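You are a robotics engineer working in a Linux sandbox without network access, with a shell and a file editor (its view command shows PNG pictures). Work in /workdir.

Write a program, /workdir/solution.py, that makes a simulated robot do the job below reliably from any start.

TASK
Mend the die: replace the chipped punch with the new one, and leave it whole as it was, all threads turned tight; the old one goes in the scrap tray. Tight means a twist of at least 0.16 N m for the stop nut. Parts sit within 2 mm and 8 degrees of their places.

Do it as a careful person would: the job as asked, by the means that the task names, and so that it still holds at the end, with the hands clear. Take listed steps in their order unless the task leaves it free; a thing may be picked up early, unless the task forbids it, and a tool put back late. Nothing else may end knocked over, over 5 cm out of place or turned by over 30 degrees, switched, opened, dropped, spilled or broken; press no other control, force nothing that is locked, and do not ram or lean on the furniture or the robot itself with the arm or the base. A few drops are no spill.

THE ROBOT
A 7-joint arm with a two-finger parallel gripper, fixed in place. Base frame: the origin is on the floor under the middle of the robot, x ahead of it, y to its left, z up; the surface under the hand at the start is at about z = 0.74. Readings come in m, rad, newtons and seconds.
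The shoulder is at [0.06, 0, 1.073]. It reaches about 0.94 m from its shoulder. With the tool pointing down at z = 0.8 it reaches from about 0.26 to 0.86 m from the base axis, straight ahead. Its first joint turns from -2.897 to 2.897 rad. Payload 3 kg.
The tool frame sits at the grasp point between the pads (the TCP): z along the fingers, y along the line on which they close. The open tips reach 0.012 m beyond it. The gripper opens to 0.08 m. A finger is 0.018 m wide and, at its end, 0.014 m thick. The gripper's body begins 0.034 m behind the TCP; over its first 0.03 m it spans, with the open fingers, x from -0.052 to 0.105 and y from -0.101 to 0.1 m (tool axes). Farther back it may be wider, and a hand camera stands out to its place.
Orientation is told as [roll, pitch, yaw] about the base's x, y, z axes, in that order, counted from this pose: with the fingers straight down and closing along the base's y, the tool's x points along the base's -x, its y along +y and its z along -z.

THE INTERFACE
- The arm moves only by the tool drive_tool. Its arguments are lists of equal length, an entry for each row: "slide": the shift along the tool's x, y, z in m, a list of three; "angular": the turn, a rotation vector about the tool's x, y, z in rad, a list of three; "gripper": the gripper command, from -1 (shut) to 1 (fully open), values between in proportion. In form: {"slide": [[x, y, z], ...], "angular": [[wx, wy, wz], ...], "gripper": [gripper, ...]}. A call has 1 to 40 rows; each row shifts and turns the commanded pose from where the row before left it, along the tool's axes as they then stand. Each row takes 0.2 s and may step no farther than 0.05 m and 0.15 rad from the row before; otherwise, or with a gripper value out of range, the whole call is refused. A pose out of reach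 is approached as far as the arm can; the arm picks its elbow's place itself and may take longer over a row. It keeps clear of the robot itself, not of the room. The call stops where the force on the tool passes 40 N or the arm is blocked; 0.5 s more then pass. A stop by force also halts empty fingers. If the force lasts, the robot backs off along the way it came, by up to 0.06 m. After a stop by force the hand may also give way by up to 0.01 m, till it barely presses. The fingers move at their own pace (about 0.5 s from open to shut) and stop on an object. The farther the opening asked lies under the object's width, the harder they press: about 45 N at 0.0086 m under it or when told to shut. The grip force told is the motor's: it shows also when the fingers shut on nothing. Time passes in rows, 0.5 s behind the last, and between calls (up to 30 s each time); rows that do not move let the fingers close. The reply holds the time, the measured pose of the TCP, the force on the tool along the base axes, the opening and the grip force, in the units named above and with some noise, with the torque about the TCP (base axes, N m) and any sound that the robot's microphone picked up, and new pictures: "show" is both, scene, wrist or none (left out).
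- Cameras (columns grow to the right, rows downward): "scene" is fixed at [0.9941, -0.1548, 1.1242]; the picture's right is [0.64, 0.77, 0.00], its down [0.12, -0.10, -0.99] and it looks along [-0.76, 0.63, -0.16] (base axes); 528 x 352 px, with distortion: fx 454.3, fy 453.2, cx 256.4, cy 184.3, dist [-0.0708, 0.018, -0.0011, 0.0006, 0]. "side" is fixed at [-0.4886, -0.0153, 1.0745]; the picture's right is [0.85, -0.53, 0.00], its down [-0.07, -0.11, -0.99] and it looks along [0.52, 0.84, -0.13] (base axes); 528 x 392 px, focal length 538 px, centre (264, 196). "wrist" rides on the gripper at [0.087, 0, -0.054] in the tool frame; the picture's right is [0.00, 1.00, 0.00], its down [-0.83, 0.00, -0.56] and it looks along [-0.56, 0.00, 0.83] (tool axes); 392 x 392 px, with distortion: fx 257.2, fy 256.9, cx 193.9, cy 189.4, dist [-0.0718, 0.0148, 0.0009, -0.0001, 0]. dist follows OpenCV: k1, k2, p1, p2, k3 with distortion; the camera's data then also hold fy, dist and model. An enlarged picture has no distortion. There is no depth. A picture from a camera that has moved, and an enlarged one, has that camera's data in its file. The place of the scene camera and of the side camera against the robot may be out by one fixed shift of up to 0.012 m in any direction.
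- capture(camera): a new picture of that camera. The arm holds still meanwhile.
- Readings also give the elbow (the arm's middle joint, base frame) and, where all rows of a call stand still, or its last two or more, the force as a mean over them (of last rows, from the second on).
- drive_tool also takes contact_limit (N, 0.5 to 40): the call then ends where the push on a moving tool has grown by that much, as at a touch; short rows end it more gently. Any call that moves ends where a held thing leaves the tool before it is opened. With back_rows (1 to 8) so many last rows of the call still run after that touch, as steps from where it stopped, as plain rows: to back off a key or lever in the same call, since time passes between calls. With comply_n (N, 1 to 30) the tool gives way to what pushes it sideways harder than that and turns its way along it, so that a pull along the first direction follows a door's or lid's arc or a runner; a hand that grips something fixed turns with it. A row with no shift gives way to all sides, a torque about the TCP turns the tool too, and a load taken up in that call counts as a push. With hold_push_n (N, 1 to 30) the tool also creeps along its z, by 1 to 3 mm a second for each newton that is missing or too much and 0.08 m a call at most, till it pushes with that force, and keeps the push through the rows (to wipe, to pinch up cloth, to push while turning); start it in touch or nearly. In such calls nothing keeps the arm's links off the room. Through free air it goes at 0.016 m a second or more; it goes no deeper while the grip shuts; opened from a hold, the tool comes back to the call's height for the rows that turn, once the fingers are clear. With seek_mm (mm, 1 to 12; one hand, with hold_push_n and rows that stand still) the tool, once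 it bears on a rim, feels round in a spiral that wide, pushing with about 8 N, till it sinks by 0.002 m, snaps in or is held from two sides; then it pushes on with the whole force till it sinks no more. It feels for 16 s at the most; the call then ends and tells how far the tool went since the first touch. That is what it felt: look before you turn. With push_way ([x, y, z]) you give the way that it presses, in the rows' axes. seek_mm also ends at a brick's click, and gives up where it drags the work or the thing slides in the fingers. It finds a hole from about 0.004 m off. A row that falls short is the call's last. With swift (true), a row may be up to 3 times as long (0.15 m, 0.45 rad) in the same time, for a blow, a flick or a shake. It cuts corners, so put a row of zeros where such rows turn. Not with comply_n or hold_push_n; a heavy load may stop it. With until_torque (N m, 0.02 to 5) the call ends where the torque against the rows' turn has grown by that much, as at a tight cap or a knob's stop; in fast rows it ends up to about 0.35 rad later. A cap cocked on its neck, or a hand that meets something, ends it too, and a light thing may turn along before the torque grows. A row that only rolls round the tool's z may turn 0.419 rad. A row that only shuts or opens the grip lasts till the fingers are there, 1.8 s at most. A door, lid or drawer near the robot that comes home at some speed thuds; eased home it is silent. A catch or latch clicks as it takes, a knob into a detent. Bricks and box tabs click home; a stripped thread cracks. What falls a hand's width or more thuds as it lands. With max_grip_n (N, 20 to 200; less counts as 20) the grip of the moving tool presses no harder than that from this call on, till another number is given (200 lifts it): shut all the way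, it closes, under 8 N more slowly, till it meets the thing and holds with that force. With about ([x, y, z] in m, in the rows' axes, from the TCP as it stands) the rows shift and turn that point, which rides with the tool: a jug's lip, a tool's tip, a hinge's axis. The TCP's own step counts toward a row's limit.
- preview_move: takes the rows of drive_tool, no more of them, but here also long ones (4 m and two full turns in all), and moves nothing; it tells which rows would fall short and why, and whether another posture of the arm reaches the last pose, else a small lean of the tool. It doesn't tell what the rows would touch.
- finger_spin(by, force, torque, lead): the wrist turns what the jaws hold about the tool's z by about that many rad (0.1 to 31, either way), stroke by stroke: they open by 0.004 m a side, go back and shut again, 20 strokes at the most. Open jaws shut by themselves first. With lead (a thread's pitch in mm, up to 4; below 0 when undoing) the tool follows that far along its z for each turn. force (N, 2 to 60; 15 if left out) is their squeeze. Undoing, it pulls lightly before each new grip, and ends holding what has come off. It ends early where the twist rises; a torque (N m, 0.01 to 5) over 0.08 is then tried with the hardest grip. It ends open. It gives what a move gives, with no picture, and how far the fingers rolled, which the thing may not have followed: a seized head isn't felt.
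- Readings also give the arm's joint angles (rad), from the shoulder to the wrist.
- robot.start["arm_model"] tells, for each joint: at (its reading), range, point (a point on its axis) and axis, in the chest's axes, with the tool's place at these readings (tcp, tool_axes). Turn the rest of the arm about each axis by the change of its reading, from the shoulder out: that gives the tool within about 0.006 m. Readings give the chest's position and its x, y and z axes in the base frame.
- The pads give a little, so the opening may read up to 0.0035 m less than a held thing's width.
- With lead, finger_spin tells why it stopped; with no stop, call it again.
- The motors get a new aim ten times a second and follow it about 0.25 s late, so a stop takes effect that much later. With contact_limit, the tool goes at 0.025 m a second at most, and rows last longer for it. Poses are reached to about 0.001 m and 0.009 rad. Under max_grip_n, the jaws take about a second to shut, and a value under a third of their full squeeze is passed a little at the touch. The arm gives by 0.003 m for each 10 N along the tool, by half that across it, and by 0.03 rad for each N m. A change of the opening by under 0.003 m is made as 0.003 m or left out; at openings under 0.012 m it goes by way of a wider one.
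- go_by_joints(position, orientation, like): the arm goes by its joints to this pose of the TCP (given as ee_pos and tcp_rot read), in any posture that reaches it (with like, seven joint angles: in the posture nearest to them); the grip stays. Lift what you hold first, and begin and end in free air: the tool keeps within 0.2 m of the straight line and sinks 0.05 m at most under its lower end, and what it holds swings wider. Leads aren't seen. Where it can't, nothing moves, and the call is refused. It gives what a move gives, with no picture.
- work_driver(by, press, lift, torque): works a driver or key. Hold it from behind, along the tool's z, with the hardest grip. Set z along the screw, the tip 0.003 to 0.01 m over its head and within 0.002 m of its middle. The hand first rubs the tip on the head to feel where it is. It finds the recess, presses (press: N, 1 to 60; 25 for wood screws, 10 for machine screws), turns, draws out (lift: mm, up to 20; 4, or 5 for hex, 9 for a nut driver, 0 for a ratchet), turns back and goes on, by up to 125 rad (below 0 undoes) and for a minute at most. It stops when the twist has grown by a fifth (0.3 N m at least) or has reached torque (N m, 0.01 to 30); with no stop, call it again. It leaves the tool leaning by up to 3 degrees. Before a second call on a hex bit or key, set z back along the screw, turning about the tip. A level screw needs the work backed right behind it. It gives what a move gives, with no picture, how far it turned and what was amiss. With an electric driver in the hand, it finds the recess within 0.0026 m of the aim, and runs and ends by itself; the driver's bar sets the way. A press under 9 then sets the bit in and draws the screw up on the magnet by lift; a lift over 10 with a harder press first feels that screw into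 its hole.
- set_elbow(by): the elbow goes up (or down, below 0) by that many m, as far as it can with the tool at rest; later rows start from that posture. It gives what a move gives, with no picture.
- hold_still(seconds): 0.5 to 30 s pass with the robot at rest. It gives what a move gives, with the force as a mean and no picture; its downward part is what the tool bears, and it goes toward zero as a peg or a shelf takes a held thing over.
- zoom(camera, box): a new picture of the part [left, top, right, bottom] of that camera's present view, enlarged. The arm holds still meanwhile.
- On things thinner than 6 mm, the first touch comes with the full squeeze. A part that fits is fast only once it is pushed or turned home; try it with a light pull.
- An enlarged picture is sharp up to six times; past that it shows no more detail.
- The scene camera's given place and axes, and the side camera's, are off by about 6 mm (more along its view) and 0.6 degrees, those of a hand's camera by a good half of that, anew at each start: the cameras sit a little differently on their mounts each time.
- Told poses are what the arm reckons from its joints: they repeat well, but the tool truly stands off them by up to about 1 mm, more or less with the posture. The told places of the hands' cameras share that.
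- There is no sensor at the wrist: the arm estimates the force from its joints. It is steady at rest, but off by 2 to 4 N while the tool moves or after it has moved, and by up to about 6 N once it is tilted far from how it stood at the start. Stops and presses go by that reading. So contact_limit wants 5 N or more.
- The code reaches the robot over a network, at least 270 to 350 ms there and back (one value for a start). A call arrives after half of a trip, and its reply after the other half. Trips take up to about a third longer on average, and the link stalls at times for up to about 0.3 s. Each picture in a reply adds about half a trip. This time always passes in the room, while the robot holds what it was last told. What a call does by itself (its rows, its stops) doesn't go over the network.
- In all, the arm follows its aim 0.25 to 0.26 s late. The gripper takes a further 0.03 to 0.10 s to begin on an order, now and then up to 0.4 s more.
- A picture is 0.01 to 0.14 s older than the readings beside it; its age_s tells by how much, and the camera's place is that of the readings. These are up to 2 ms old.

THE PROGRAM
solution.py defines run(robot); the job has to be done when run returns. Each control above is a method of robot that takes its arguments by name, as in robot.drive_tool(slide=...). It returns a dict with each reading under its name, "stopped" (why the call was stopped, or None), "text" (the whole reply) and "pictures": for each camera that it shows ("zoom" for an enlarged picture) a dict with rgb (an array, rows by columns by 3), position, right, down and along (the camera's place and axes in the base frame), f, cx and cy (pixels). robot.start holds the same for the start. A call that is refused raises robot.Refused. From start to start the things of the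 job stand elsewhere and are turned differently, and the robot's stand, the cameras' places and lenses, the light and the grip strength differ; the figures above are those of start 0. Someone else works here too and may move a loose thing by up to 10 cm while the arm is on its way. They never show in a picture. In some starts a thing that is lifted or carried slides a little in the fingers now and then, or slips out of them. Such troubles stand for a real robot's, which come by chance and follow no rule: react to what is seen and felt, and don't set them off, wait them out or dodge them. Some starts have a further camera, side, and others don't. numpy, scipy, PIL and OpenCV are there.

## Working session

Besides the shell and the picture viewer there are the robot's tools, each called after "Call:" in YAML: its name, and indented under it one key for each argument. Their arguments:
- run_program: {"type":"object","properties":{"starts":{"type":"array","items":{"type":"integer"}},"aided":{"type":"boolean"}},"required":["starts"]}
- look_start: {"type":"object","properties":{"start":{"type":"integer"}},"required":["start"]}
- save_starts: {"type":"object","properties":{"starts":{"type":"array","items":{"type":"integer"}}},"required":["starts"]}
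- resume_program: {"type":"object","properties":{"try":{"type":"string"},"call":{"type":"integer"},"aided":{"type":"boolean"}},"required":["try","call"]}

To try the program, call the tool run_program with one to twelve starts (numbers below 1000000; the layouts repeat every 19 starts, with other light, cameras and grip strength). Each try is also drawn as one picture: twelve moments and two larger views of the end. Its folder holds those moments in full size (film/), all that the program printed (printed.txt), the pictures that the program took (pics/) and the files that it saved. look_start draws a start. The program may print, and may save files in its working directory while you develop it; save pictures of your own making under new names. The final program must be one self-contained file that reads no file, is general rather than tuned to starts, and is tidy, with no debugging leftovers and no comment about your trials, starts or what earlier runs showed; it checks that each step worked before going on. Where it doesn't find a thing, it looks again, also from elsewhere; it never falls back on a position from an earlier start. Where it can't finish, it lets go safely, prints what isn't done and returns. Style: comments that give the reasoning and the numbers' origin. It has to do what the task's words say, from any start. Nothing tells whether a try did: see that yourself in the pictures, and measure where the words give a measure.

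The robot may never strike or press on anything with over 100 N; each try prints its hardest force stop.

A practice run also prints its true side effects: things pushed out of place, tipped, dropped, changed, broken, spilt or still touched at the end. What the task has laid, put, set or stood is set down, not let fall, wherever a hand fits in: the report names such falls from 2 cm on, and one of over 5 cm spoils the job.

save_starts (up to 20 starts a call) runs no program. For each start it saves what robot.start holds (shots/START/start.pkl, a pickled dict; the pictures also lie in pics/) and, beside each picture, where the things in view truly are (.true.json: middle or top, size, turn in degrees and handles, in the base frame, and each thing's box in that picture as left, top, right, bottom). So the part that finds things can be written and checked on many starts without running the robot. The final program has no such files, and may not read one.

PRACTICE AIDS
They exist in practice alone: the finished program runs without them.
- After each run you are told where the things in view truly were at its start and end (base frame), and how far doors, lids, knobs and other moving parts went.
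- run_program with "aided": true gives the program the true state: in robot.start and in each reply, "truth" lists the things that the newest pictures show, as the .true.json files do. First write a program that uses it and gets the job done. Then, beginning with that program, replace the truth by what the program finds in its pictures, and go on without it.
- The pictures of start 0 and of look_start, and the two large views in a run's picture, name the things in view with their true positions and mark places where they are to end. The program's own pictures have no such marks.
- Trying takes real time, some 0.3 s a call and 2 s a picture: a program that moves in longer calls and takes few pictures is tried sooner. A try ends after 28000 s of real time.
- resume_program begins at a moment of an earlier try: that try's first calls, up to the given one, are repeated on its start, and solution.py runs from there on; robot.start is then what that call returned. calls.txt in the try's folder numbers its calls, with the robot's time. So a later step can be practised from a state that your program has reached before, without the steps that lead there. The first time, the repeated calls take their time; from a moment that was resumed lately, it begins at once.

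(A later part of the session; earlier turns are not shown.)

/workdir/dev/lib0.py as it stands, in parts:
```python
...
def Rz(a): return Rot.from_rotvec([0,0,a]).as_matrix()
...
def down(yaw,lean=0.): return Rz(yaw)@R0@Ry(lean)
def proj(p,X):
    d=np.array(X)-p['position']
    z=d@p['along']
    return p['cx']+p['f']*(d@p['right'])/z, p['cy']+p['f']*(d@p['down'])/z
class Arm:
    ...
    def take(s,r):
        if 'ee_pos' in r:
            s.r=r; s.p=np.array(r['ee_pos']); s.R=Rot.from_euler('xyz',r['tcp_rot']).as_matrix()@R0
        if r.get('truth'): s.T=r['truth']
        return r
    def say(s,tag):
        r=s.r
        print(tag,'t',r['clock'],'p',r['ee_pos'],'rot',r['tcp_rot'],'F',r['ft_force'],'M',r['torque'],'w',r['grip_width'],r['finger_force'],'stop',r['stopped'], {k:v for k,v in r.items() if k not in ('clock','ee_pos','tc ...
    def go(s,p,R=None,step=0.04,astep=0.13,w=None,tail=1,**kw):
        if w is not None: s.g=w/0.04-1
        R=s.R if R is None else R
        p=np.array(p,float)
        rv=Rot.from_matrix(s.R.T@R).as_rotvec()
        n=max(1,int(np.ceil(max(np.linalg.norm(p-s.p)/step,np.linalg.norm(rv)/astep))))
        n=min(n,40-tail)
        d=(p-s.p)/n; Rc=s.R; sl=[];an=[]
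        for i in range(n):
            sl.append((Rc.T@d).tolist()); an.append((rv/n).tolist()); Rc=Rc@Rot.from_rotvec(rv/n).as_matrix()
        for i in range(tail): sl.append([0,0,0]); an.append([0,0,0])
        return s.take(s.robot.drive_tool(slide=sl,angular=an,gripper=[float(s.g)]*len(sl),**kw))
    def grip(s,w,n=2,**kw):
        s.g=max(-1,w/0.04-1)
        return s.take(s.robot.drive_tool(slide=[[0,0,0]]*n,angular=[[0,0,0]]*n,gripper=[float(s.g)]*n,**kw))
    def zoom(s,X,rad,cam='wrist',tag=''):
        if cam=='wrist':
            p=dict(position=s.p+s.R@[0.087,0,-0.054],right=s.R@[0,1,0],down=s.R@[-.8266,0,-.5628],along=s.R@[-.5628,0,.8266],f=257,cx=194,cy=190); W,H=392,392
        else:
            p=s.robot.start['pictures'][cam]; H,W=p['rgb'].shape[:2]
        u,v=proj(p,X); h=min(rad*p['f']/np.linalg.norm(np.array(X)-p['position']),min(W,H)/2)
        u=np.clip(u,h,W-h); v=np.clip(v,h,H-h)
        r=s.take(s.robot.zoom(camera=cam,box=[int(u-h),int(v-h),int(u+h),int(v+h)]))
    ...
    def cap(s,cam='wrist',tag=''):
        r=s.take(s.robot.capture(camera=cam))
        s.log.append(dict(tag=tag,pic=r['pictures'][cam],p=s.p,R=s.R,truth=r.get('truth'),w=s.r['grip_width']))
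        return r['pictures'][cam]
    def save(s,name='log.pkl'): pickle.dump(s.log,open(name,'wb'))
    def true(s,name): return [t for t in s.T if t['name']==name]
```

View /workdir/pics/a.png

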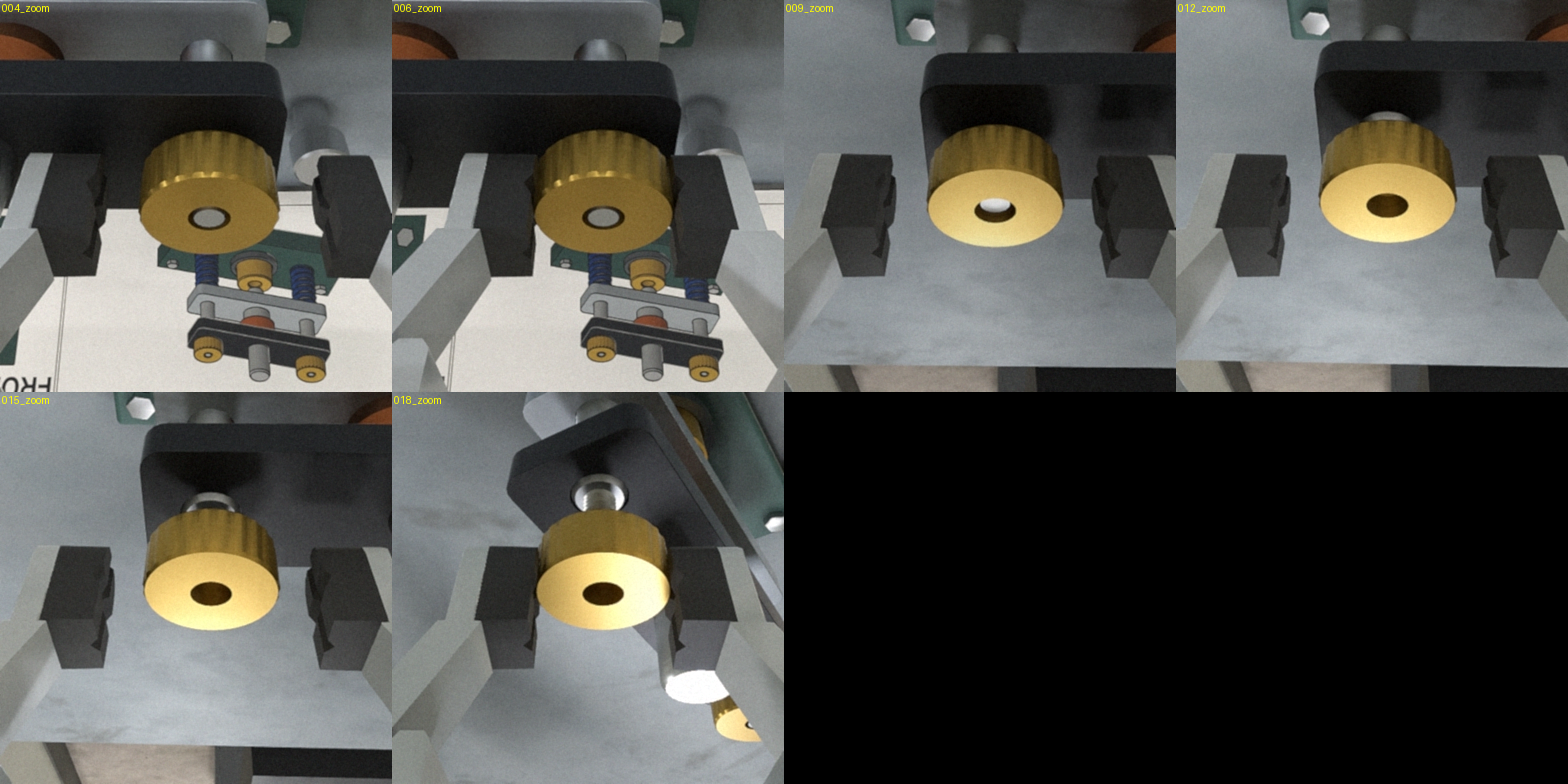

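```bash
cd /workdir; cat > dev/e3.py <<'E'
def run(robot):
    a=Arm(robot)
    s=robot.start['pictures']['side']; P=np.array([0.6,-0.05,1.1]); d=P-s['position']; h=np.arctan2(d[1],d[0])
    for yaw in (h-np.pi/2,h):
        a.go(P,down(yaw),w=0.04); a.say('x')
        a.zoom(a.p+[0,0,0.06],0.13,'side'); a.zoom(a.p+[0,0,0.015],0.05,'side')
    a.save()
E
cat dev/lib0.py dev/e3.py > solution.py
cat > dev/grid.py <<'E'
import pickle,glob,numpy as np,cv2
exec(open('dev/lib0.py').read())
run=sorted(glob.glob('runs/0*'))[-1]
L=pickle.load(open(run+'/log.pkl','rb'))
out=[]
for i,e in enumerate(L):
    p=e['pic']; im=cv2.resize(p['rgb'][:,:,::-1],None,fx=1.5,fy=1.5,interpolation=cv2.INTER_CUBIC)
    ax=0 if i<2 else 1; st=0.02 if i%2==0 else 0.01
    for a in np.arange(-0.12,0.121,st):
        for z in np.arange(-0.2,0.021,st):
            X=np.zeros(3); X[ax]=a; X[2]=z
            u,v=proj(p,e['p']+e['R']@X)
            cv2.circle(im,(int(u*1.5),int(v*1.5)),4 if abs(a)+abs(z)<1e-6 else 1,(0,0,255),-1)
    o=np.zeros((600,792,3),np.uint8); o[:im.shape[0],:im.shape[1]]=im[:600]; out.append(o)
cv2.imwrite('pics/a.png',np.vstack([np.hstack(out[:2]),np.hstack(out[2:])]))
E
```

```text
(no output)
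```

Call:
run_program:
  starts: [1]

```text
start 1: the program ran to its end; ended at 10 s after 6 calls; force stops 0; side effects: none; picture: runs/006_start1/film.png
truly, at the start (base frame, m): die ring middle [0.659, 0.21, 0.769], turned -90.0 degrees; die spring middle [0.659, 0.262, 0.778], turned -90.0 degrees; die spring middle [0.659, 0.158, 0.778], turned -90.0 degrees; punch plate middle [0.66, 0.21, 0.803], turned -90.0 degrees; punch middle [0.752, 0.316, 0.758], turned 132.0 degrees; backing pad middle [0.66, 0.21, 0.824], turned -90.0 degrees; shank plate middle [0.66, 0.21, 0.847], turned -90.0 degrees; stop nut middle [0.659, 0.262, 0.847], turned -90.0 degrees; stop nut middle [0.66, 0.158, 0.847], turned -90.0 degrees; chipped punch middle [0.66, 0.21, 0.804], turned -90.0 degrees; die scrap top [0.679, -0.125, 0.744], turned -90.0 degrees
truly, at the end (base frame, m): die ring middle [0.659, 0.21, 0.769], turned -90.0 degrees; die spring middle [0.659, 0.262, 0.778], turned -90.0 degrees; die spring middle [0.659, 0.158, 0.778], turned -90.0 degrees; punch plate middle [0.66, 0.21, 0.803], turned -90.0 degrees; punch middle [0.752, 0.316, 0.758], turned 132.0 degrees; shank plate middle [0.66, 0.21, 0.847], turned -90.0 degrees; stop nut middle [0.659, 0.262, 0.847], turned -90.0 degrees; stop nut middle [0.66, 0.158, 0.847], turned -90.0 degrees; chipped punch middle [0.66, 0.21, 0.804], turned -90.0 degrees; die scrap top [0.679, -0.125, 0.744], turned -90.0 degrees; scrap tray middle [0.679, -0.125, 0.755], turned -90.0 degrees; punch stand middle [0.76, 0.02, 0.751], turned -90.0 degrees
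x t 4.1 p [0.5994, -0.0502, 1.1002] rot [0.0, 0.003, -0.4] F [0.3, 0.2, 1.0] M [-0.17, 0.08, 0.02] w 0.04 0.0 stop None {"joints allow a turn about the tool's z of": [1.745, -4.538]}
x t 8.8 p [0.599, -0.0501, 1.1005] rot [-0.002, -0.005, 1.171] F [1.3, -1.0, 0.7] M [0.07, 0.07, -0.06] w 0.04 0.1 stop None {"joints allow a turn about the tool's z of": [3.316, -2.967]}
```

```bash
cd /workdir; python3 dev/grid.py
```

```text
(no output)
```

View /workdir/pics/a.png

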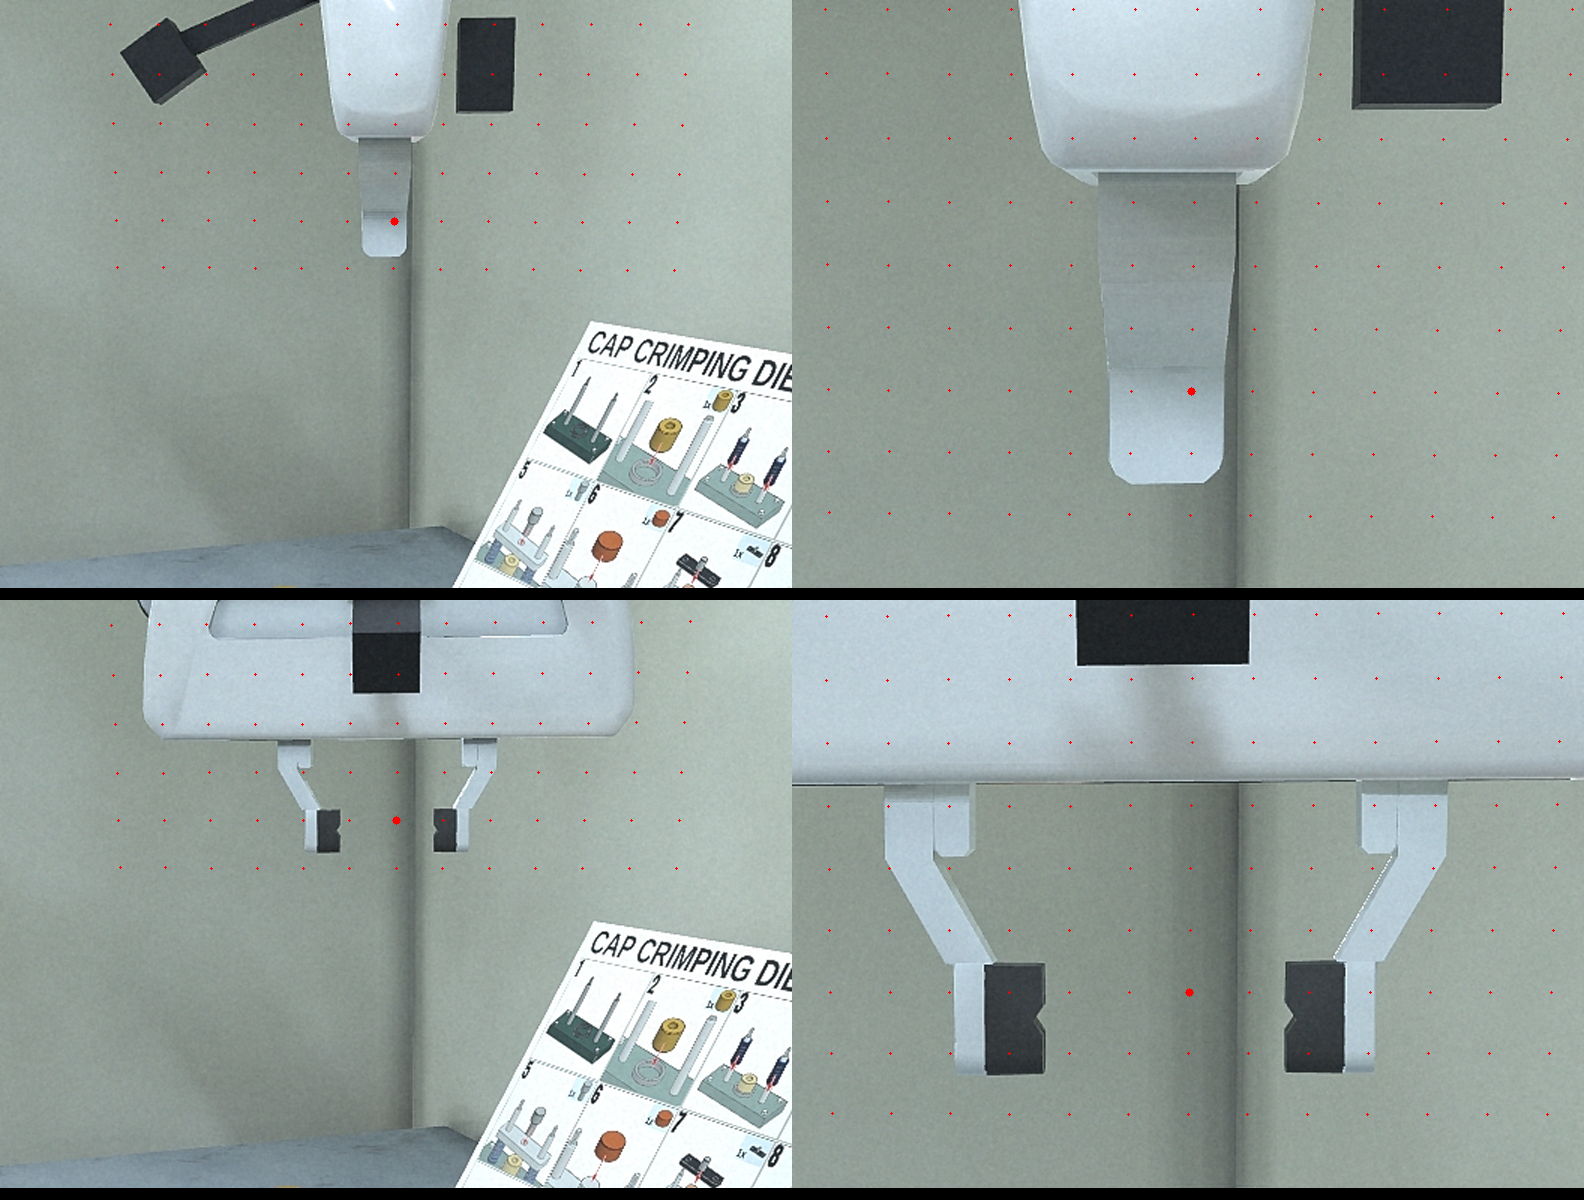

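```bash
cd /workdir; cat > dev/e4.py <<'E'
def yaw_of(R): return np.arctan2(-R[1,0],-R[0,0])
def run(robot):
    a=Arm(robot)
    sp=a.true('shank plate')[0]; c=np.array(sp['centre']); yaw=np.radians(sp['yaw'])+np.pi/2
    c=np.mean([t['centre'] for t in a.true('stop nut')],0)
    V=np.array([np.cos(yaw),np.sin(yaw),0]); U=np.array([-V[1],V[0],0]); D=down(yaw)
    def P(u,v,z): q=c+u*U+v*V; q[2]=z; return q
    def up(z,**k): a.go([a.p[0],a.p[1],z],**k)
    def unwind():
        y=(yaw_of(a.R)-yaw+np.pi*1.5)%(2*np.pi)-np.pi*1.5
        j=a.r['joint angles'][6]
        a.go(a.p,down(yaw+y/2)); a.go(a.p,D)
    def to(q,R=D,**k):
        a.go(q,R,**k)
        if np.linalg.norm(a.p-q)>0.0004: a.go(q,R)
    def pick(q,w,name,R=D):
        to([q[0],q[1],0.92],R,w=w); to(q+[0,0,0.045],R); a.zoom(q,0.04,tag='pre '+name); to(q,R,step=0.015); a.grip(0,max_grip_n=30); a.say('got '+name)
        a.zoom(a.p,0.04,tag='grip '+name)
        up(0.91,step=0.01); a.say('lift'); a.zoom(a.p+[0,0,-0.01],0.08 if name=='plate' else 0.035,tag='held '+name)
    def put(q,w,name,R=D,hz=0.012):
        to([q[0],q[1],0.91],R,step=0.025); to(q+[0,0,hz],R,step=0.02); a.say('above'); a.zoom(a.p+[0,0,-0.015],0.08 if name=='plate' else 0.04,tag='above '+name)
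        a.go(q-[0,0,0.003],R,step=0.004,contact_limit=6); a.say('put '+name); print('  dz',a.p[2]-q[2])
        if w: a.grip(w); up(a.p[2]+0.045); a.zoom(q,0.08 if name=='plate' else 0.04,tag='left '+name); print([t for t in a.T if name in t['name']]); up(0.92)
    for k,(dy,u,v) in enumerate([(0,0,-0.05),(-0.9,0,-0.05),(0.9,0,-0.05)]):
        to(P(u,v,0.93),down(yaw+dy)); a.zoom(P(0,0,0.84),0.085,tag='calib')
    spots=[P(0.07,-0.10,0.7535),P(-0.07,-0.10,0.7535)]
    for s,spot in zip((1,-1),spots):
        to(P(s*0.052,0,0.93),w=0.042); to(P(s*0.052,0,0.8545),step=0.02)
        for i in range(4):
            a.take(robot.finger_spin(by=-31,force=15,torque=1.0,lead=-1.0)); a.say('spin')
            if a.r['grip_width']<0.031: break
        up(0.91,step=0.01); unwind(); a.say('unwound')
        a.zoom(a.p,0.035,tag='held nut')
        put(spot,0.042,'nut')
    pick(P(0,0,0.855),0.035,'plate'); put(P(0,-0.17,0.765),0.035,'plate')
    pick(P(0,0,0.827),0.044,'pad'); put(P(0,-0.10,0.749+0.004),0.046,'pad')
    pick(P(0,0,0.823),0.036,'chipped')
    t=np.array(a.true('die scrap')[0]['top']); t[2]=0.744+0.037
    put(t,0.036,'chipped')
    to(P(0,0,0.90)); a.zoom(P(0,0,0.82),0.085,tag='bare'); a.zoom(P(0,0,0.808),0.025,tag='hole')
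    a.cap('scene'); q=np.array(a.true('punch')[0]['centre']); q[2]=0.777
    pick(q,0.04,'punch'); put(P(0,0,0.823),0.036,'punch',hz=0.027)
    pick(P(0,-0.10,0.753),0.046,'pad'); put(P(0,0,0.831),0.044,'pad')
    pick(P(0,-0.17,0.765),0.035,'plate'); put(P(0,0,0.855),0.035,'plate',hz=0.029)
    for s,spot in zip((1,-1),spots):
        pick(spot,0.042,'nut'); put(P(s*0.052,0,0.8545+0.009),0,'nut')
        for i in range(4):
            a.take(robot.finger_spin(by=31,force=15,torque=0.25,lead=1.25)); a.say('spin')
            a.zoom(a.p,0.04,tag='spun'); print(a.true('stop nut'))
            if a.r['stopped']: break
        up(0.92); unwind()
    a.save()
E
cat dev/lib0.py dev/e4.py > solution.py; sed -i "s/'chest position','chest axes')/'chest position','chest axes','mean force',\"joints allow a turn about the tool's z of\")/" solution.py dev/lib0.py
```

```text
(no output)
```

Call:
run_program:
  starts: [1]
  aided: true

```text
start 1: the program ran to its end; ended at 447 s after 223 calls; force stops 0; side effects: none; picture: runs/007_start1/film.png
truly, at the start (base frame, m): die ring middle [0.659, 0.21, 0.769], turned -90.0 degrees; die spring middle [0.659, 0.262, 0.778], turned -90.0 degrees; die spring middle [0.659, 0.158, 0.778], turned -90.0 degrees; punch plate middle [0.66, 0.21, 0.803], turned -90.0 degrees; punch middle [0.752, 0.316, 0.758], turned 132.0 degrees; backing pad middle [0.66, 0.21, 0.824], turned -90.0 degrees; shank plate middle [0.66, 0.21, 0.847], turned -90.0 degrees; stop nut middle [0.659, 0.262, 0.847], turned -90.0 degrees; stop nut middle [0.66, 0.158, 0.847], turned -90.0 degrees; chipped punch middle [0.66, 0.21, 0.804], turned -90.0 degrees; die scrap top [0.679, -0.125, 0.744], turned -90.0 degrees
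truly, at the end (base frame, m): die ring middle [0.659, 0.21, 0.769], turned -90.0 degrees; die spring middle [0.659, 0.262, 0.778], turned -90.0 degrees; die spring middle [0.659, 0.158, 0.778], turned -90.0 degrees; punch plate middle [0.66, 0.21, 0.803], turned -90.0 degrees; punch middle [0.752, 0.316, 0.758], turned 132.0 degrees; shank plate middle [0.66, 0.21, 0.847], turned -90.0 degrees; stop nut middle [0.659, 0.262, 0.855], turned -87.0 degrees; stop nut middle [0.66, 0.158, 0.847], turned -90.0 degrees; chipped punch middle [0.66, 0.21, 0.804], turned -90.0 degrees; die scrap top [0.679, -0.125, 0.744], turned -90.0 degrees; die leaflet middle [0.915, 0.192, 0.873], turned -88.0 degrees; punch stand middle [0.76, 0.02, 0.751], turned -90.0 degrees; scrap tray middle [0.679, -0.125, 0.755], turned -90.0 degrees
.06] w 0.0 5.7 stop None {}
lift t 410.8 p [0.6566, 0.2636, 0.9104] rot [0.0, 0.009, -1.557] F [2.5, -2.2, 2.7] M [0.2, 0.32, -0.1] w 0.0 6.2 stop None {}
above t 415.6 p [0.6566, 0.2636, 0.9103] rot [0.0, 0.009, -1.557] F [2.5, -2.2, 2.7] M [0.22, 0.33, -0.11] w 0.0 5.4 stop None {'out of reach, approached as far as the arm can': 'row 1 (row 1: joint 7 at its end (1 is at the shoulder); short by 0.003 m and 0.122 rad)'}
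put nut t 417.1 p [0.6566, 0.2636, 0.9103] rot [0.0, 0.009, -1.557] F [2.5, -2.1, 2.7] M [0.19, 0.34, -0.11] w 0.0 6.7 stop None {'out of reach, approached as far as the arm can': 'row 1 (row 1: joint 7 at its end (1 is at the shoulder); short by 0.004 m and 0.122 rad)'}
  dz 0.04679999999999995
spin t 419.5 p [0.6566, 0.2636, 0.9103] rot [0.0, 0.009, -1.557] F [2.5, -2.2, 2.8] M [0.19, 0.32, -0.1] w 0.0 6.6 stop the jaws are shut, and hold nothing {'fingers rolled': 0.0, 'strokes': 0}
[{'name': 'stop nut', 'centre': [0.659, 0.262, 0.855], 'size': [0.028, 0.028, 0.013], 'yaw': -87.0, 'tilt': 0, 'foot_top_z': [0.848, 0.861]}, {'name': 'stop nut', 'centre': [0.66, 0.158, 0.847], 'size': [0.028, 0.028, 0.013], 'yaw': -90.0, 'tilt': 0, 'foot_top_z': [0.841, 0.854]}]
got nut t 432.9 p [0.6562, 0.263, 0.9193] rot [0.0, 0.009, -1.557] F [0.4, -1.2, -0.2] M [-0.04, 0.03, -0.12] w 0.0 2.1 stop None {}
lift t 434.6 p [0.6563, 0.263, 0.9104] rot [0.0, 0.009, -1.557] F [2.1, -1.1, 0.7] M [0.13, 0.25, -0.13] w 0.0 2.1 stop None {}
above t 439.4 p [0.6564, 0.263, 0.9105] rot [0.0, 0.009, -1.557] F [2.2, -1.0, 0.7] M [0.12, 0.28, -0.12] w 0.0 2.5 stop None {'out of reach, approached as far as the arm can': 'row 1 (row 1: joint 7 at its end (1 is at the shoulder); short by 0.009 m and 0.122 rad)'}
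put nut t 441.0 p [0.6564, 0.263, 0.9105] rot [0.0, 0.009, -1.557] F [2.2, -1.1, 0.7] M [0.12, 0.26, -0.11] w 0.0 1.9 stop None {'out of reach, approached as far as the arm can': 'row 1 (row 1: joint 7 at its end (1 is at the shoulder); short by 0.004 m and 0.052 rad)'}
  dz 0.04699999999999993
spin t 443.3 p [0.6564, 0.263, 0.9105] rot [0.0, 0.009, -1.557] F [2.2, -1.0, 0.8] M [0.12, 0.28, -0.12] w 0.0 1.9 stop the jaws are shut, and hold nothing {'fingers rolled': 0.0, 'strokes': 0}
[{'name': 'stop nut', 'centre': [0.659, 0.262, 0.855], 'size': [0.028, 0.028, 0.013], 'yaw': -87.0, 'tilt': 0, 'foot_top_z': [0.848, 0.861]}, {'name': 'stop nut', 'centre': [0.66, 0.158, 0.847], 'size': [0.028, 0.028, 0.013], 'yaw': -90.0, 'tilt': 0, 'foot_top_z': [0.841, 0.854]}]
```

```bash
cd /workdir; head -8 runs/007_start1/printed.txt | cut -c1-330; head -30 runs/007_start1/calls.txt | tr '\n' ';'
```

```text
spin t 91.6 p [0.6592, 0.2614, 0.8578] rot [0.005, 0.007, -2.082] F [0.8, -1.7, 0.8] M [0.18, 0.13, -0.08] w 0.0432 0.1 stop None {'fingers rolled': -13.614, 'strokes': 8}
spin t 166.2 p [0.6597, 0.262, 0.862] rot [0.0, 0.011, -2.068] F [0.9, -1.8, 1.0] M [0.27, 0.03, -0.15] w 0.0419 0.0 stop None {'fingers rolled': -15.708, 'strokes': 6}
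spin t 224.8 p [0.6597, 0.2618, 0.87] rot [-0.007, 0.012, -2.063] F [2.2, -2.4, -0.3] M [0.2, 0.25, -0.13] w 0.027 18.1 stop it has come off its thread and is still held {'fingers rolled': -12.566, 'strokes': 5}
unwound t 229.9 p [0.6601, 0.2616, 0.9106] rot [0.0, 0.007, -1.56] F [0.1, -2.1, 1.1] M [0.28, 0.0, -0.14] w 0.0416 0.0 stop None {'out of reach, approached as far as the arm can': 'row 1 (row 1: joint 7 at its end (1 is at the shoulder); short by 0.0 m and 0.122 rad)'}
above t 234.6 p [0.6601, 0.2617, 0.9106] rot [0.0, 0.007, -1.56] F [0.1, -1.9, 1.1] M [0.27, 0.02, -0.13] w 0.0416 0.1 stop None {'out of reach, approached as far as the arm can': 'row 1 (row 1: joint 7 at its end (1 is at the shoulder); short by 0.014 m and 0.122 rad)'}
put nut t 236.1 p [0.6601, 0.2617, 0.9106] rot [0.0, 0.007, -1.56] F [0.1, -2.0, 1.1] M [0.25, 0.02, -0.14] w 0.0416 0.1 stop None {'out of reach, approached as far as the arm can': 'row 1 (row 1: joint 7 at its end (1 is at the shoulder); short by 0.005 m and 0.035 rad)'}
  dz 0.15710000000000002
[{'name': 'stop nut', 'centre': [0.659, 0.262, 0.855], 'size': [0.028, 0.028, 0.013], 'yaw': -87.0, 'tilt': 0, 'foot_top_z': [0.848, 0.861]}, {'name': 'stop nut', 'centre': [0.66, 0.158, 0.847], 'size': [0.028, 0.028, 0.013], 'yaw': -90.0, 'tilt': 0, 'foot_top_z': [0.841, 0.854]}]
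1 3.3 s drive_tool;2 4.6 s drive_tool;3 4.9 s zoom;4 7.6 s drive_tool;5 8.8 s drive_tool;6 9.2 s zoom;7 13.2 s drive_tool;8 13.5 s zoom;9 16.2 s drive_tool;10 17.4 s drive_tool;11 19.3 s drive_tool;12 20.6 s drive_tool;13 91.6 s finger_spin;14 166.2 s finger_spin;15 224.8 s finger_spin;16 226.8 s drive_tool;17 228.8 s drive_tool;18 229.9 s drive_tool;19 230.2 s zoom;20 231.4 s drive_tool;21 232.5 s drive_tool;22 233.5 s drive_tool;23 234.6 s drive_tool;24 234.9 s zoom;25 236.1 s drive_tool;26 237.4 s drive_tool;27 238.8 s drive_tool;28 239.2 s zoom;29 240.6 s drive_tool;30 241.6 s drive_tool;
```

```bash
cd /workdir; python3 - <<'E'
s=open('dev/lib0.py').read()
a=s.index('    def go(s'); b=s.index('    def grip(')
s=s[:a]+'''    def go(s,p,R=None,step=0.04,astep=0.13,w=None,tail=1,**kw):
        if w is not None: s.g=w/0.04-1
        R=s.R if R is None else R
        p=np.array(p,float)
        hd=lambda R: np.arctan2(-R[0,1],R[1,1]); az=lambda p: np.arctan2(p[1],p[0]-0.06)
        wrap=lambda a:(a+np.pi)%(2*np.pi)-np.pi
        dy=wrap(hd(R)-hd(s.R))
        q7=s.r['joint angles'][6]+wrap(az(p)-az(s.p))-dy
        if q7>2.35: dy+=2*np.pi
        if q7<-3.93: dy-=2*np.pi
        rv=Rot.from_matrix(s.R.T@Rz(-dy)@R).as_rotvec()
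        n=max(1,int(np.ceil(max(np.linalg.norm(p-s.p)/step,(abs(dy)+np.linalg.norm(rv))/astep))))
        if n>39 and abs(dy)<3 and np.linalg.norm(p-s.p)<1.5: n=39
        d=(p-s.p)/n; Rc=s.R; sl=[];an=[]
        for i in range(1,n+1):
            Rn=Rz(dy*i/n)@s.R@Rot.from_rotvec(rv*i/n).as_matrix()
            sl.append((Rc.T@d).tolist()); an.append(Rot.from_matrix(Rc.T@Rn).as_rotvec().tolist()); Rc=Rn
        for i in range(tail): sl.append([0,0,0]); an.append([0,0,0])
        for i in range(0,len(sl),40):
            r=s.take(s.robot.drive_tool(slide=sl[i:i+40],angular=an[i:i+40],gripper=[float(s.g)]*len(sl[i:i+40]),**kw))
        return r
'''+s[b:]
open('dev/lib0.py','w').write(s)
s=open('dev/e4.py').read()
s=s.replace("        up(0.91,step=0.01); unwind(); a.say('unwound')","        a.g=-1; up(0.91,step=0.01,max_grip_n=30); unwind(); a.say('unwound')")
s=s.replace("        a.go(a.p,down(yaw+y/2)); a.go(a.p,D)","        a.go(a.p,D)")
s=s.replace("        up(0.92); unwind()\n","        a.g=0.042/0.04-1; up(0.92); unwind()\n")
s=s.replace("    spots=[","""    for k in range(2):
        q=P(0.052*(1-2*k),0,0.90)
        for i in range(4): a.go(q,D); print('conv',np.round((a.p-q)*1000,2),a.r['tcp_rot'],a.r['ft_force'])
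        for i in range(3):
            a.take(robot.drive_tool(slide=[[0,0,0]],angular=[[0,0,0]],gripper=[1])); print('still',np.round((a.p-q)*1000,2),a.r['ft_force'])
        for i in range(6):
            a.take(robot.drive_tool(slide=[[0.0002 if i<3 else -0.0002,0,0]],angular=[[0,0,0]],gripper=[1])); print('step',np.round((a.p-q)*1000,2),a.r['ft_force'])
    spots=[""")
open('dev/e4.py','w').write(s)
E
cat dev/lib0.py dev/e4.py > solution.py
```

```text
(no output)
```

Call:
run_program:
  starts: [1]
  aided: true

```text
start 1: the program ran to its end; ended at 1109 s after 251 calls; force stops 1, the hardest at 40 N; side effects: none; picture: runs/008_start1/film.png
truly, at the start (base frame, m): die ring middle [0.659, 0.21, 0.769], turned -90.0 degrees; die spring middle [0.659, 0.262, 0.778], turned -90.0 degrees; die spring middle [0.659, 0.158, 0.778], turned -90.0 degrees; punch plate middle [0.66, 0.21, 0.803], turned -90.0 degrees; punch middle [0.752, 0.316, 0.758], turned 132.0 degrees; backing pad middle [0.66, 0.21, 0.824], turned -90.0 degrees; shank plate middle [0.66, 0.21, 0.847], turned -90.0 degrees; stop nut middle [0.659, 0.262, 0.847], turned -90.0 degrees; stop nut middle [0.66, 0.158, 0.847], turned -90.0 degrees; chipped punch middle [0.66, 0.21, 0.804], turned -90.0 degrees; die scrap top [0.679, -0.125, 0.744], turned -90.0 degrees
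truly, at the end (base frame, m): die ring middle [0.659, 0.21, 0.769], turned -90.0 degrees; die spring middle [0.66, 0.262, 0.778], turned -90.0 degrees; die spring middle [0.66, 0.158, 0.778], turned -90.0 degrees; punch plate middle [0.66, 0.21, 0.803], turned -90.0 degrees; punch middle [0.66, 0.21, 0.804], turned 131.0 degrees; backing pad middle [0.66, 0.21, 0.824], turned -90.0 degrees; shank plate middle [0.659, 0.21, 0.847], turned -90.0 degrees; stop nut middle [0.66, 0.262, 0.847], turned 38.0 degrees; stop nut middle [0.659, 0.158, 0.847], turned -163.0 degrees; chipped punch middle [0.678, -0.125, 0.762], turned -90.0 degrees; die scrap top [0.68, -0.125, 0.744], turned -90.0 degrees; punch stand middle [0.76, 0.02, 0.751], turned -90.0 degrees; die leaflet middle [0.915, 0.192, 0.873], turned -88.0 degrees; scrap tray middle [0.68, -0.125, 0.755], turned -90.0 degrees
, -0.007] F [1.4, -2.2, 2.3] M [0.17, 0.16, -0.23] w 0.0268 27.9 stop None {'stops so far': '1, the hardest at 40 N'}
lift t 919.6 p [0.5597, 0.1402, 0.9093] rot [0.003, 0.004, -0.007] F [1.3, -1.0, 0.8] M [0.08, 0.12, -0.34] w 0.0268 28.2 stop None {'stops so far': '1, the hardest at 40 N'}
above t 926.1 p [0.6593, 0.1587, 0.8757] rot [0.002, -0.005, -0.007] F [4.2, -1.5, -0.5] M [0.17, 0.34, -0.18] w 0.0268 28.2 stop None {'stops so far': '1, the hardest at 40 N'}
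put nut t 928.5 p [0.6602, 0.1578, 0.8627] rot [0.007, 0.0, 0.004] F [3.8, -2.0, 2.3] M [0.21, 0.3, -0.2] w 0.0268 27.5 stop stopped in row 5: the force on the tool changed by as much as was asked; the commanded pose now lies on the row's line, as far along as the tool got {'stops so far': '1, the hardest at 40 N', 'stopped in row 5': "the force on the tool changed by as much as was asked; the commanded pose now lies on the row's line, as far along as the tool got"}
  dz -0.0008000000000000229
spin t 991.6 p [0.6593, 0.1576, 0.8599] rot [0.002, 0.014, -2.107] F [1.8, -0.2, 1.5] M [-0.01, 0.27, -0.18] w 0.0421 0.0 stop None {'stops so far': '1, the hardest at 40 N', 'fingers rolled': 17.802, 'strokes': 7}
[{'name': 'stop nut', 'centre': [0.66, 0.262, 0.847], 'size': [0.028, 0.028, 0.013], 'yaw': 38.0, 'tilt': 0, 'foot_top_z': [0.841, 0.854]}, {'name': 'stop nut', 'centre': [0.66, 0.158, 0.851], 'size': [0.028, 0.028, 0.013], 'yaw': -108.0, 'tilt': 0, 'foot_top_z': [0.845, 0.858]}]
spin t 1054.2 p [0.6599, 0.1579, 0.8577] rot [0.012, 0.023, -2.119] F [2.7, -2.2, 1.5] M [0.19, 0.35, -0.09] w 0.0421 0.1 stop None {'stops so far': '1, the hardest at 40 N', 'fingers rolled': 15.708, 'strokes': 6}
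[{'name': 'stop nut', 'centre': [0.66, 0.262, 0.847], 'size': [0.028, 0.028, 0.013], 'yaw': 38.0, 'tilt': 0, 'foot_top_z': [0.841, 0.854]}, {'name': 'stop nut', 'centre': [0.66, 0.158, 0.848], 'size': [0.028, 0.028, 0.013], 'yaw': 72.0, 'tilt': 0, 'foot_top_z': [0.842, 0.855]}]
spin t 1104.4 p [0.6597, 0.1575, 0.8569] rot [0.01, -0.01, -0.705] F [2.5, 1.0, 1.2] M [-0.2, 0.2, -0.19] w 0.0419 0.0 stop the twist at the wrist rose to the torque asked for {'stops so far': '1, the hardest at 40 N', 'fingers rolled': 7.889, 'strokes': 5}
[{'name': 'stop nut', 'centre': [0.66, 0.262, 0.847], 'size': [0.028, 0.028, 0.013], 'yaw': 38.0, 'tilt': 0, 'foot_top_z': [0.841, 0.854]}, {'name': 'stop nut', 'centre': [0.659, 0.158, 0.847], 'size': [0.028, 0.028, 0.013], 'yaw': -163.0, 'tilt': 0, 'foot_top_z': [0.841, 0.854]}]
```

```bash
cd /workdir; sed -e "s/'size': \[[^]]*\], //g; s/'name': //g; s/'foot_top_z'://g; s/ M \[[^]]*\]//; s/stop None//" runs/008_start1/printed.txt | grep -v -e ^above -e ^lift| cut -c1-230
```

```text
conv [-0.4 -0.2  0.1] [0.002, 0.002, -0.002] [1.1, -1.2, 1.2]
conv [-0.4 -0.4  0.1] [0.002, 0.002, -0.002] [0.6, -1.6, 1.1]
conv [ 0.2  0.8 -1. ] [-0.005, -0.003, 0.009] [0.6, -1.9, 0.6]
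conv [ 0.6 -0.1  0.1] [0.005, 0.003, -0.005] [1.8, -1.2, 0.6]
still [ 0.6 -0.1  0.1] [1.8, -1.3, 0.6]
still [ 0.6 -0.1  0.1] [1.8, -1.2, 0.5]
still [ 0.6 -0.2  0.1] [1.7, -1.3, 0.6]
step [-0.2 -0.7  0.1] [1.9, -0.5, 0.4]
step [-0.2 -0.7  0.1] [2.0, -0.6, 0.4]
step [-0.2 -0.7  0.1] [2.0, -0.6, 0.4]
step [-0.2 -0.7  0.1] [2.0, -0.6, 0.4]
step [-0.2 -0.7  0.1] [2.0, -0.6, 0.3]
step [-0.2 -0.7  0.1] [2.0, -0.6, 0.4]
conv [ 0.2 -0.2  0.2] [0.0, -0.001, -0.003] [0.5, -1.4, 0.6]
conv [0.4 0.2 0.5] [0.0, -0.002, 0.005] [0.0, -2.4, 1.6]
conv [ 0.4  0.3 -0.2] [0.0, -0.001, -0.004] [-0.4, -2.3, 2.0]
conv [-0.3 -0.1 -0.1] [0.0, -0.001, -0.004] [0.0, -1.4, 1.8]
still [-0.3 -0.1 -0.2] [0.0, -1.3, 1.7]
still [-0.3 -0.1 -0.1] [0.0, -1.3, 1.8]
still [-0.3 -0.1 -0.1] [0.0, -1.4, 1.8]
step [-0.3 -0.1 -0.1] [0.0, -1.3, 1.8]
step [-0.3 -0.1 -0.1] [0.0, -1.3, 1.8]
step [-1.5 -0.2 -0.1] [0.9, -1.7, 1.3]
step [-1.6 -0.2 -0.1] [0.8, -1.6, 1.4]
step [-0.9  0.5 -0.3] [1.0, -1.4, 1.1]
step [-0.9  0.4 -0.2] [0.9, -1.5, 1.1]
spin t 120.6 p [0.6594, 0.2615, 0.8577] rot [0.0, -0.001, -2.089] F [1.0, -1.9, 0.6] w 0.0429 0.1  {'fingers rolled': -13.631, 'strokes': 8}
spin t 195.4 p [0.6594, 0.2618, 0.8615] rot [0.01, 0.002, -2.089] F [0.2, -1.2, 1.1] w 0.0421 0.1  {'fingers rolled': -15.708, 'strokes': 6}
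spin t 254.3 p [0.6596, 0.2621, 0.8693] rot [0.0, 0.005, -2.091] F [2.0, -2.3, -1.0] w 0.027 16.7 stop it has come off its thread and is still held {'fingers rolled': -12.566, 'strokes': 5}
unwound t 264.0 p [0.6596, 0.2627, 0.9104] rot [0.002, 0.0, 0.005] F [0.6, -1.3, 0.5] w 0.0268 27.2  {}
put nut t 273.9 p [0.5599, 0.2811, 0.7559] rot [-0.005, -0.003, -0.005] F [2.1, -1.2, 3.4] w 0.0268 26.7 stop stopped in row 4: the force on the tool changed by as much as was asked; the commanded pose now lies on the row's line, 
  dz 0.0024000000000000687
[{'stop nut', 'centre': [0.56, 0.281, 0.747], 'yaw': 31.0, 'tilt': 0,  [0.74, 0.753]}, {'stop nut', 'centre': [0.66, 0.158, 0.847], 'yaw': -90.0, 'tilt': 0,  [0.841, 0.854]}]
spin t 347.2 p [0.6593, 0.1574, 0.8585] rot [-0.002, 0.007, -2.091] F [0.2, -2.2, 2.4] w 0.0432 0.0  {'fingers rolled': -13.614, 'strokes': 7}
spin t 421.1 p [0.6591, 0.1571, 0.8612] rot [-0.007, 0.004, -2.078] F [1.9, 0.3, -1.4] w 0.0421 0.0  {'fingers rolled': -15.708, 'strokes': 6}
spin t 493.8 p [0.6596, 0.1571, 0.8704] rot [0.003, 0.004, -2.077] F [1.4, -0.1, 0.2] w 0.027 17.2 stop it has come off its thread and is still held {'fingers rolled': -15.708, 'strokes': 6}
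unwound t 503.3 p [0.6591, 0.1573, 0.9099] rot [0.003, -0.002, 0.008] F [2.5, -1.5, 0.7] w 0.0268 27.2  {}
put nut t 513.3 p [0.559, 0.1404, 0.7566] rot [-0.004, 0.0, 0.0] F [1.8, -2.6, 1.0] w 0.0268 27.1 stop stopped in row 4: the force on the tool changed by as much as was asked; the commanded pose now lies on the row's line, as far 
  dz 0.0031000000000001027
[{'stop nut', 'centre': [0.56, 0.281, 0.747], 'yaw': 31.0, 'tilt': 0,  [0.74, 0.753]}, {'stop nut', 'centre': [0.559, 0.14, 0.747], 'yaw': -169.0, 'tilt': 0,  [0.74, 0.753]}]
got plate t 529.4 p [0.6594, 0.2103, 0.8543] rot [-0.004, 0.0, -0.002] F [2.1, -2.5, 0.4] w 0.02 27.4  {}
put plate t 542.5 p [0.4888, 0.2096, 0.765] rot [0.0, -0.005, -0.005] F [0.7, -1.8, -3.4] w 0.02 27.7 stop stopped in row 5: the force on the tool changed by as much as was asked; the commanded pose now lies on the row's line, as 
  dz 0.0
[{'punch plate', 'centre': [0.659, 0.21, 0.803], 'yaw': -90.0, 'tilt': 0,  [0.798, 0.808]}, {'shank plate', 'centre': [0.489, 0.21, 0.757], 'yaw': -90.0, 'tilt': 0,  [0.74, 0.774]}]
got pad t 557.5 p [0.6598, 0.2099, 0.8268] rot [-0.002, 0.003, 0.004] F [1.6, -2.4, 1.3] w 0.0335 26.7  {}
put pad t 570.9 p [0.5593, 0.2097, 0.7519] rot [0.0, 0.0, 0.003] F [2.1, -1.2, 1.8] w 0.0335 26.5 stop stopped in row 5: the force on the tool passed its limit at 40 N (the readings are from after the stop); the commanded pose is 
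  dz -0.0010999999999999899
[{'backing pad', 'centre': [0.559, 0.21, 0.746], 'yaw': -90.0, 'tilt': 0,  [0.74, 0.752]}]
got chipped t 587.1 p [0.6598, 0.2102, 0.8224] rot [0.0, 0.0, 0.0] F [1.5, -1.3, 0.4] w 0.0252 26.9  {'stops so far': '1, the hardest at 40 N'}
put chipped t 602.1 p [0.6789, -0.1251, 0.7806] rot [0.002, 0.0, 0.001] F [1.1, -0.8, 0.6] w 0.0252 26.8 stop stopped in row 5: the force on the tool changed by as much as was asked; the commanded pose now lies on the row's line, 
  dz -0.00040000000000006697
[{'chipped punch', 'centre': [0.678, -0.125, 0.762], 'yaw': -90.0, 'tilt': 0,  [0.744, 0.78]}]
got punch t 624.1 p [0.7521, 0.3161, 0.7777] rot [-0.002, -0.002, 0.002] F [1.5, 0.0, -0.2] w 0.025 27.4  {'stops so far': '1, the hardest at 40 N'}
put punch t 638.5 p [0.6596, 0.2102, 0.8236] rot [-0.003, 0.0, 0.002] F [2.4, -2.0, 1.7] w 0.025 27.4 stop stopped in row 9: the force on the tool changed by as much as was asked; the commanded pose now lies on the row's line, as 
  dz 0.0006000000000000449
[{'punch plate', 'centre': [0.66, 0.21, 0.803], 'yaw': -90.0, 'tilt': 0,  [0.798, 0.808]}, {'punch', 'centre': [0.66, 0.21, 0.804], 'yaw': 131.0, 'tilt': 0,  [0.786, 0.822]}, {'chipped punch', 'centre': [0.678, -0.125, 0.762], 'ya
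got pad t 653.7 p [0.5591, 0.21, 0.7527] rot [0.007, 0.002, 0.0] F [1.7, -2.6, 1.5] w 0.0333 27.0  {'stops so far': '1, the hardest at 40 N'}
put pad t 667.6 p [0.6596, 0.2101, 0.8306] rot [0.002, 0.0, 0.0] F [2.0, -1.7, 5.4] w 0.0333 27.0  {'stops so far': '1, the hardest at 40 N'}
  dz -0.00039999999999995595
[{'backing pad', 'centre': [0.66, 0.21, 0.824], 'yaw': -90.0, 'tilt': 0,  [0.818, 0.83]}]
got plate t 684.6 p [0.4898, 0.2095, 0.7652] rot [-0.002, 0.007, 0.0] F [0.5, -1.6, 1.3] w 0.02 27.8  {'stops so far': '1, the hardest at 40 N'}
put plate t 699.5 p [0.6599, 0.2093, 0.8551] rot [0.002, -0.001, -0.003] F [2.0, -0.8, -1.3] w 0.02 27.6 stop stopped in row 10: the force on the tool changed by as much as was asked; the commanded pose now lies on the row's line,
  dz 9.999999999998899e-05
[{'punch plate', 'centre': [0.66, 0.21, 0.803], 'yaw': -90.0, 'tilt': 0,  [0.798, 0.808]}, {'shank plate', 'centre': [0.659, 0.21, 0.847], 'yaw': -90.0, 'tilt': 0,  [0.83, 0.864]}]
got nut t 715.9 p [0.5596, 0.281, 0.7534] rot [0.004, 0.004, 0.002] F [2.1, -1.2, -0.6] w 0.0268 26.2  {'stops so far': '1, the hardest at 40 N'}
put nut t 728.4 p [0.6591, 0.2617, 0.8617] rot [-0.004, 0.0, 0.002] F [3.2, -1.8, 1.6] w 0.0268 26.4 stop stopped in row 5: the force on the tool changed by as much as was asked; the commanded pose now lies on the row's line, as f
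  dz -0.0018000000000000238
spin t 791.5 p [0.6598, 0.2618, 0.8594] rot [-0.006, -0.003, -1.752] F [1.9, -0.1, 2.5] w 0.0421 0.0  {'stops so far': '1, the hardest at 40 N', 'fingers rolled': 17.453, 'strokes': 7}
[{'stop nut', 'centre': [0.66, 0.262, 0.851], 'yaw': 112.0, 'tilt': 0,  [0.845, 0.858]}, {'stop nut', 'centre': [0.559, 0.14, 0.747], 'yaw': -169.0, 'tilt': 0,  [0.74, 0.753]}]
spin t 853.6 p [0.6593, 0.2612, 0.8564] rot [-0.011, 0.005, -1.763] F [2.8, -2.2, 1.7] w 0.0421 0.0  {'stops so far': '1, the hardest at 40 N', 'fingers rolled': 15.708, 'strokes': 6}
[{'stop nut', 'centre': [0.66, 0.262, 0.848], 'yaw': -68.0, 'tilt': 0,  [0.842, 0.855]}, {'stop nut', 'centre': [0.559, 0.14, 0.747], 'yaw': -169.0, 'tilt': 0,  [0.74, 0.753]}]
spin t 898.7 p [0.6593, 0.2614, 0.8554] rot [0.0, 0.012, 0.894] F [2.8, -1.6, 1.3] w 0.0419 0.0 stop the twist at the wrist rose to the torque asked for {'stops so far': '1, the hardest at 40 N', 'fingers rolled': 4.102, 'strokes'
[{'stop nut', 'centre': [0.66, 0.262, 0.847], 'yaw': 38.0, 'tilt': 0,  [0.841, 0.854]}, {'stop nut', 'centre': [0.559, 0.14, 0.747], 'yaw': -169.0, 'tilt': 0,  [0.74, 0.753]}]
got nut t 914.8 p [0.5599, 0.1398, 0.7543] rot [0.003, 0.004, -0.007] F [1.4, -2.2, 2.3] w 0.0268 27.9  {'stops so far': '1, the hardest at 40 N'}
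put nut t 928.5 p [0.6602, 0.1578, 0.8627] rot [0.007, 0.0, 0.004] F [3.8, -2.0, 2.3] w 0.0268 27.5 stop stopped in row 5: the force on the tool changed by as much as was asked; the commanded pose now lies on the row's line, as fa
  dz -0.0008000000000000229
spin t 991.6 p [0.6593, 0.1576, 0.8599] rot [0.002, 0.014, -2.107] F [1.8, -0.2, 1.5] w 0.0421 0.0  {'stops so far': '1, the hardest at 40 N', 'fingers rolled': 17.802, 'strokes': 7}
[{'stop nut', 'centre': [0.66, 0.262, 0.847], 'yaw': 38.0, 'tilt': 0,  [0.841, 0.854]}, {'stop nut', 'centre': [0.66, 0.158, 0.851], 'yaw': -108.0, 'tilt': 0,  [0.845, 0.858]}]
spin t 1054.2 p [0.6599, 0.1579, 0.8577] rot [0.012, 0.023, -2.119] F [2.7, -2.2, 1.5] w 0.0421 0.1  {'stops so far': '1, the hardest at 40 N', 'fingers rolled': 15.708, 'strokes': 6}
[{'stop nut', 'centre': [0.66, 0.262, 0.847], 'yaw': 38.0, 'tilt': 0,  [0.841, 0.854]}, {'stop nut', 'centre': [0.66, 0.158, 0.848], 'yaw': 72.0, 'tilt': 0,  [0.842, 0.855]}]
spin t 1104.4 p [0.6597, 0.1575, 0.8569] rot [0.01, -0.01, -0.705] F [2.5, 1.0, 1.2] w 0.0419 0.0 stop the twist at the wrist rose to the torque asked for {'stops so far': '1, the hardest at 40 N', 'fingers rolled': 7.889, 'stroke
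[{'stop nut', 'centre': [0.66, 0.262, 0.847], 'yaw': 38.0, 'tilt': 0,  [0.841, 0.854]}, {'stop nut', 'centre': [0.659, 0.158, 0.847], 'yaw': -163.0, 'tilt': 0,  [0.841, 0.854]}]
```

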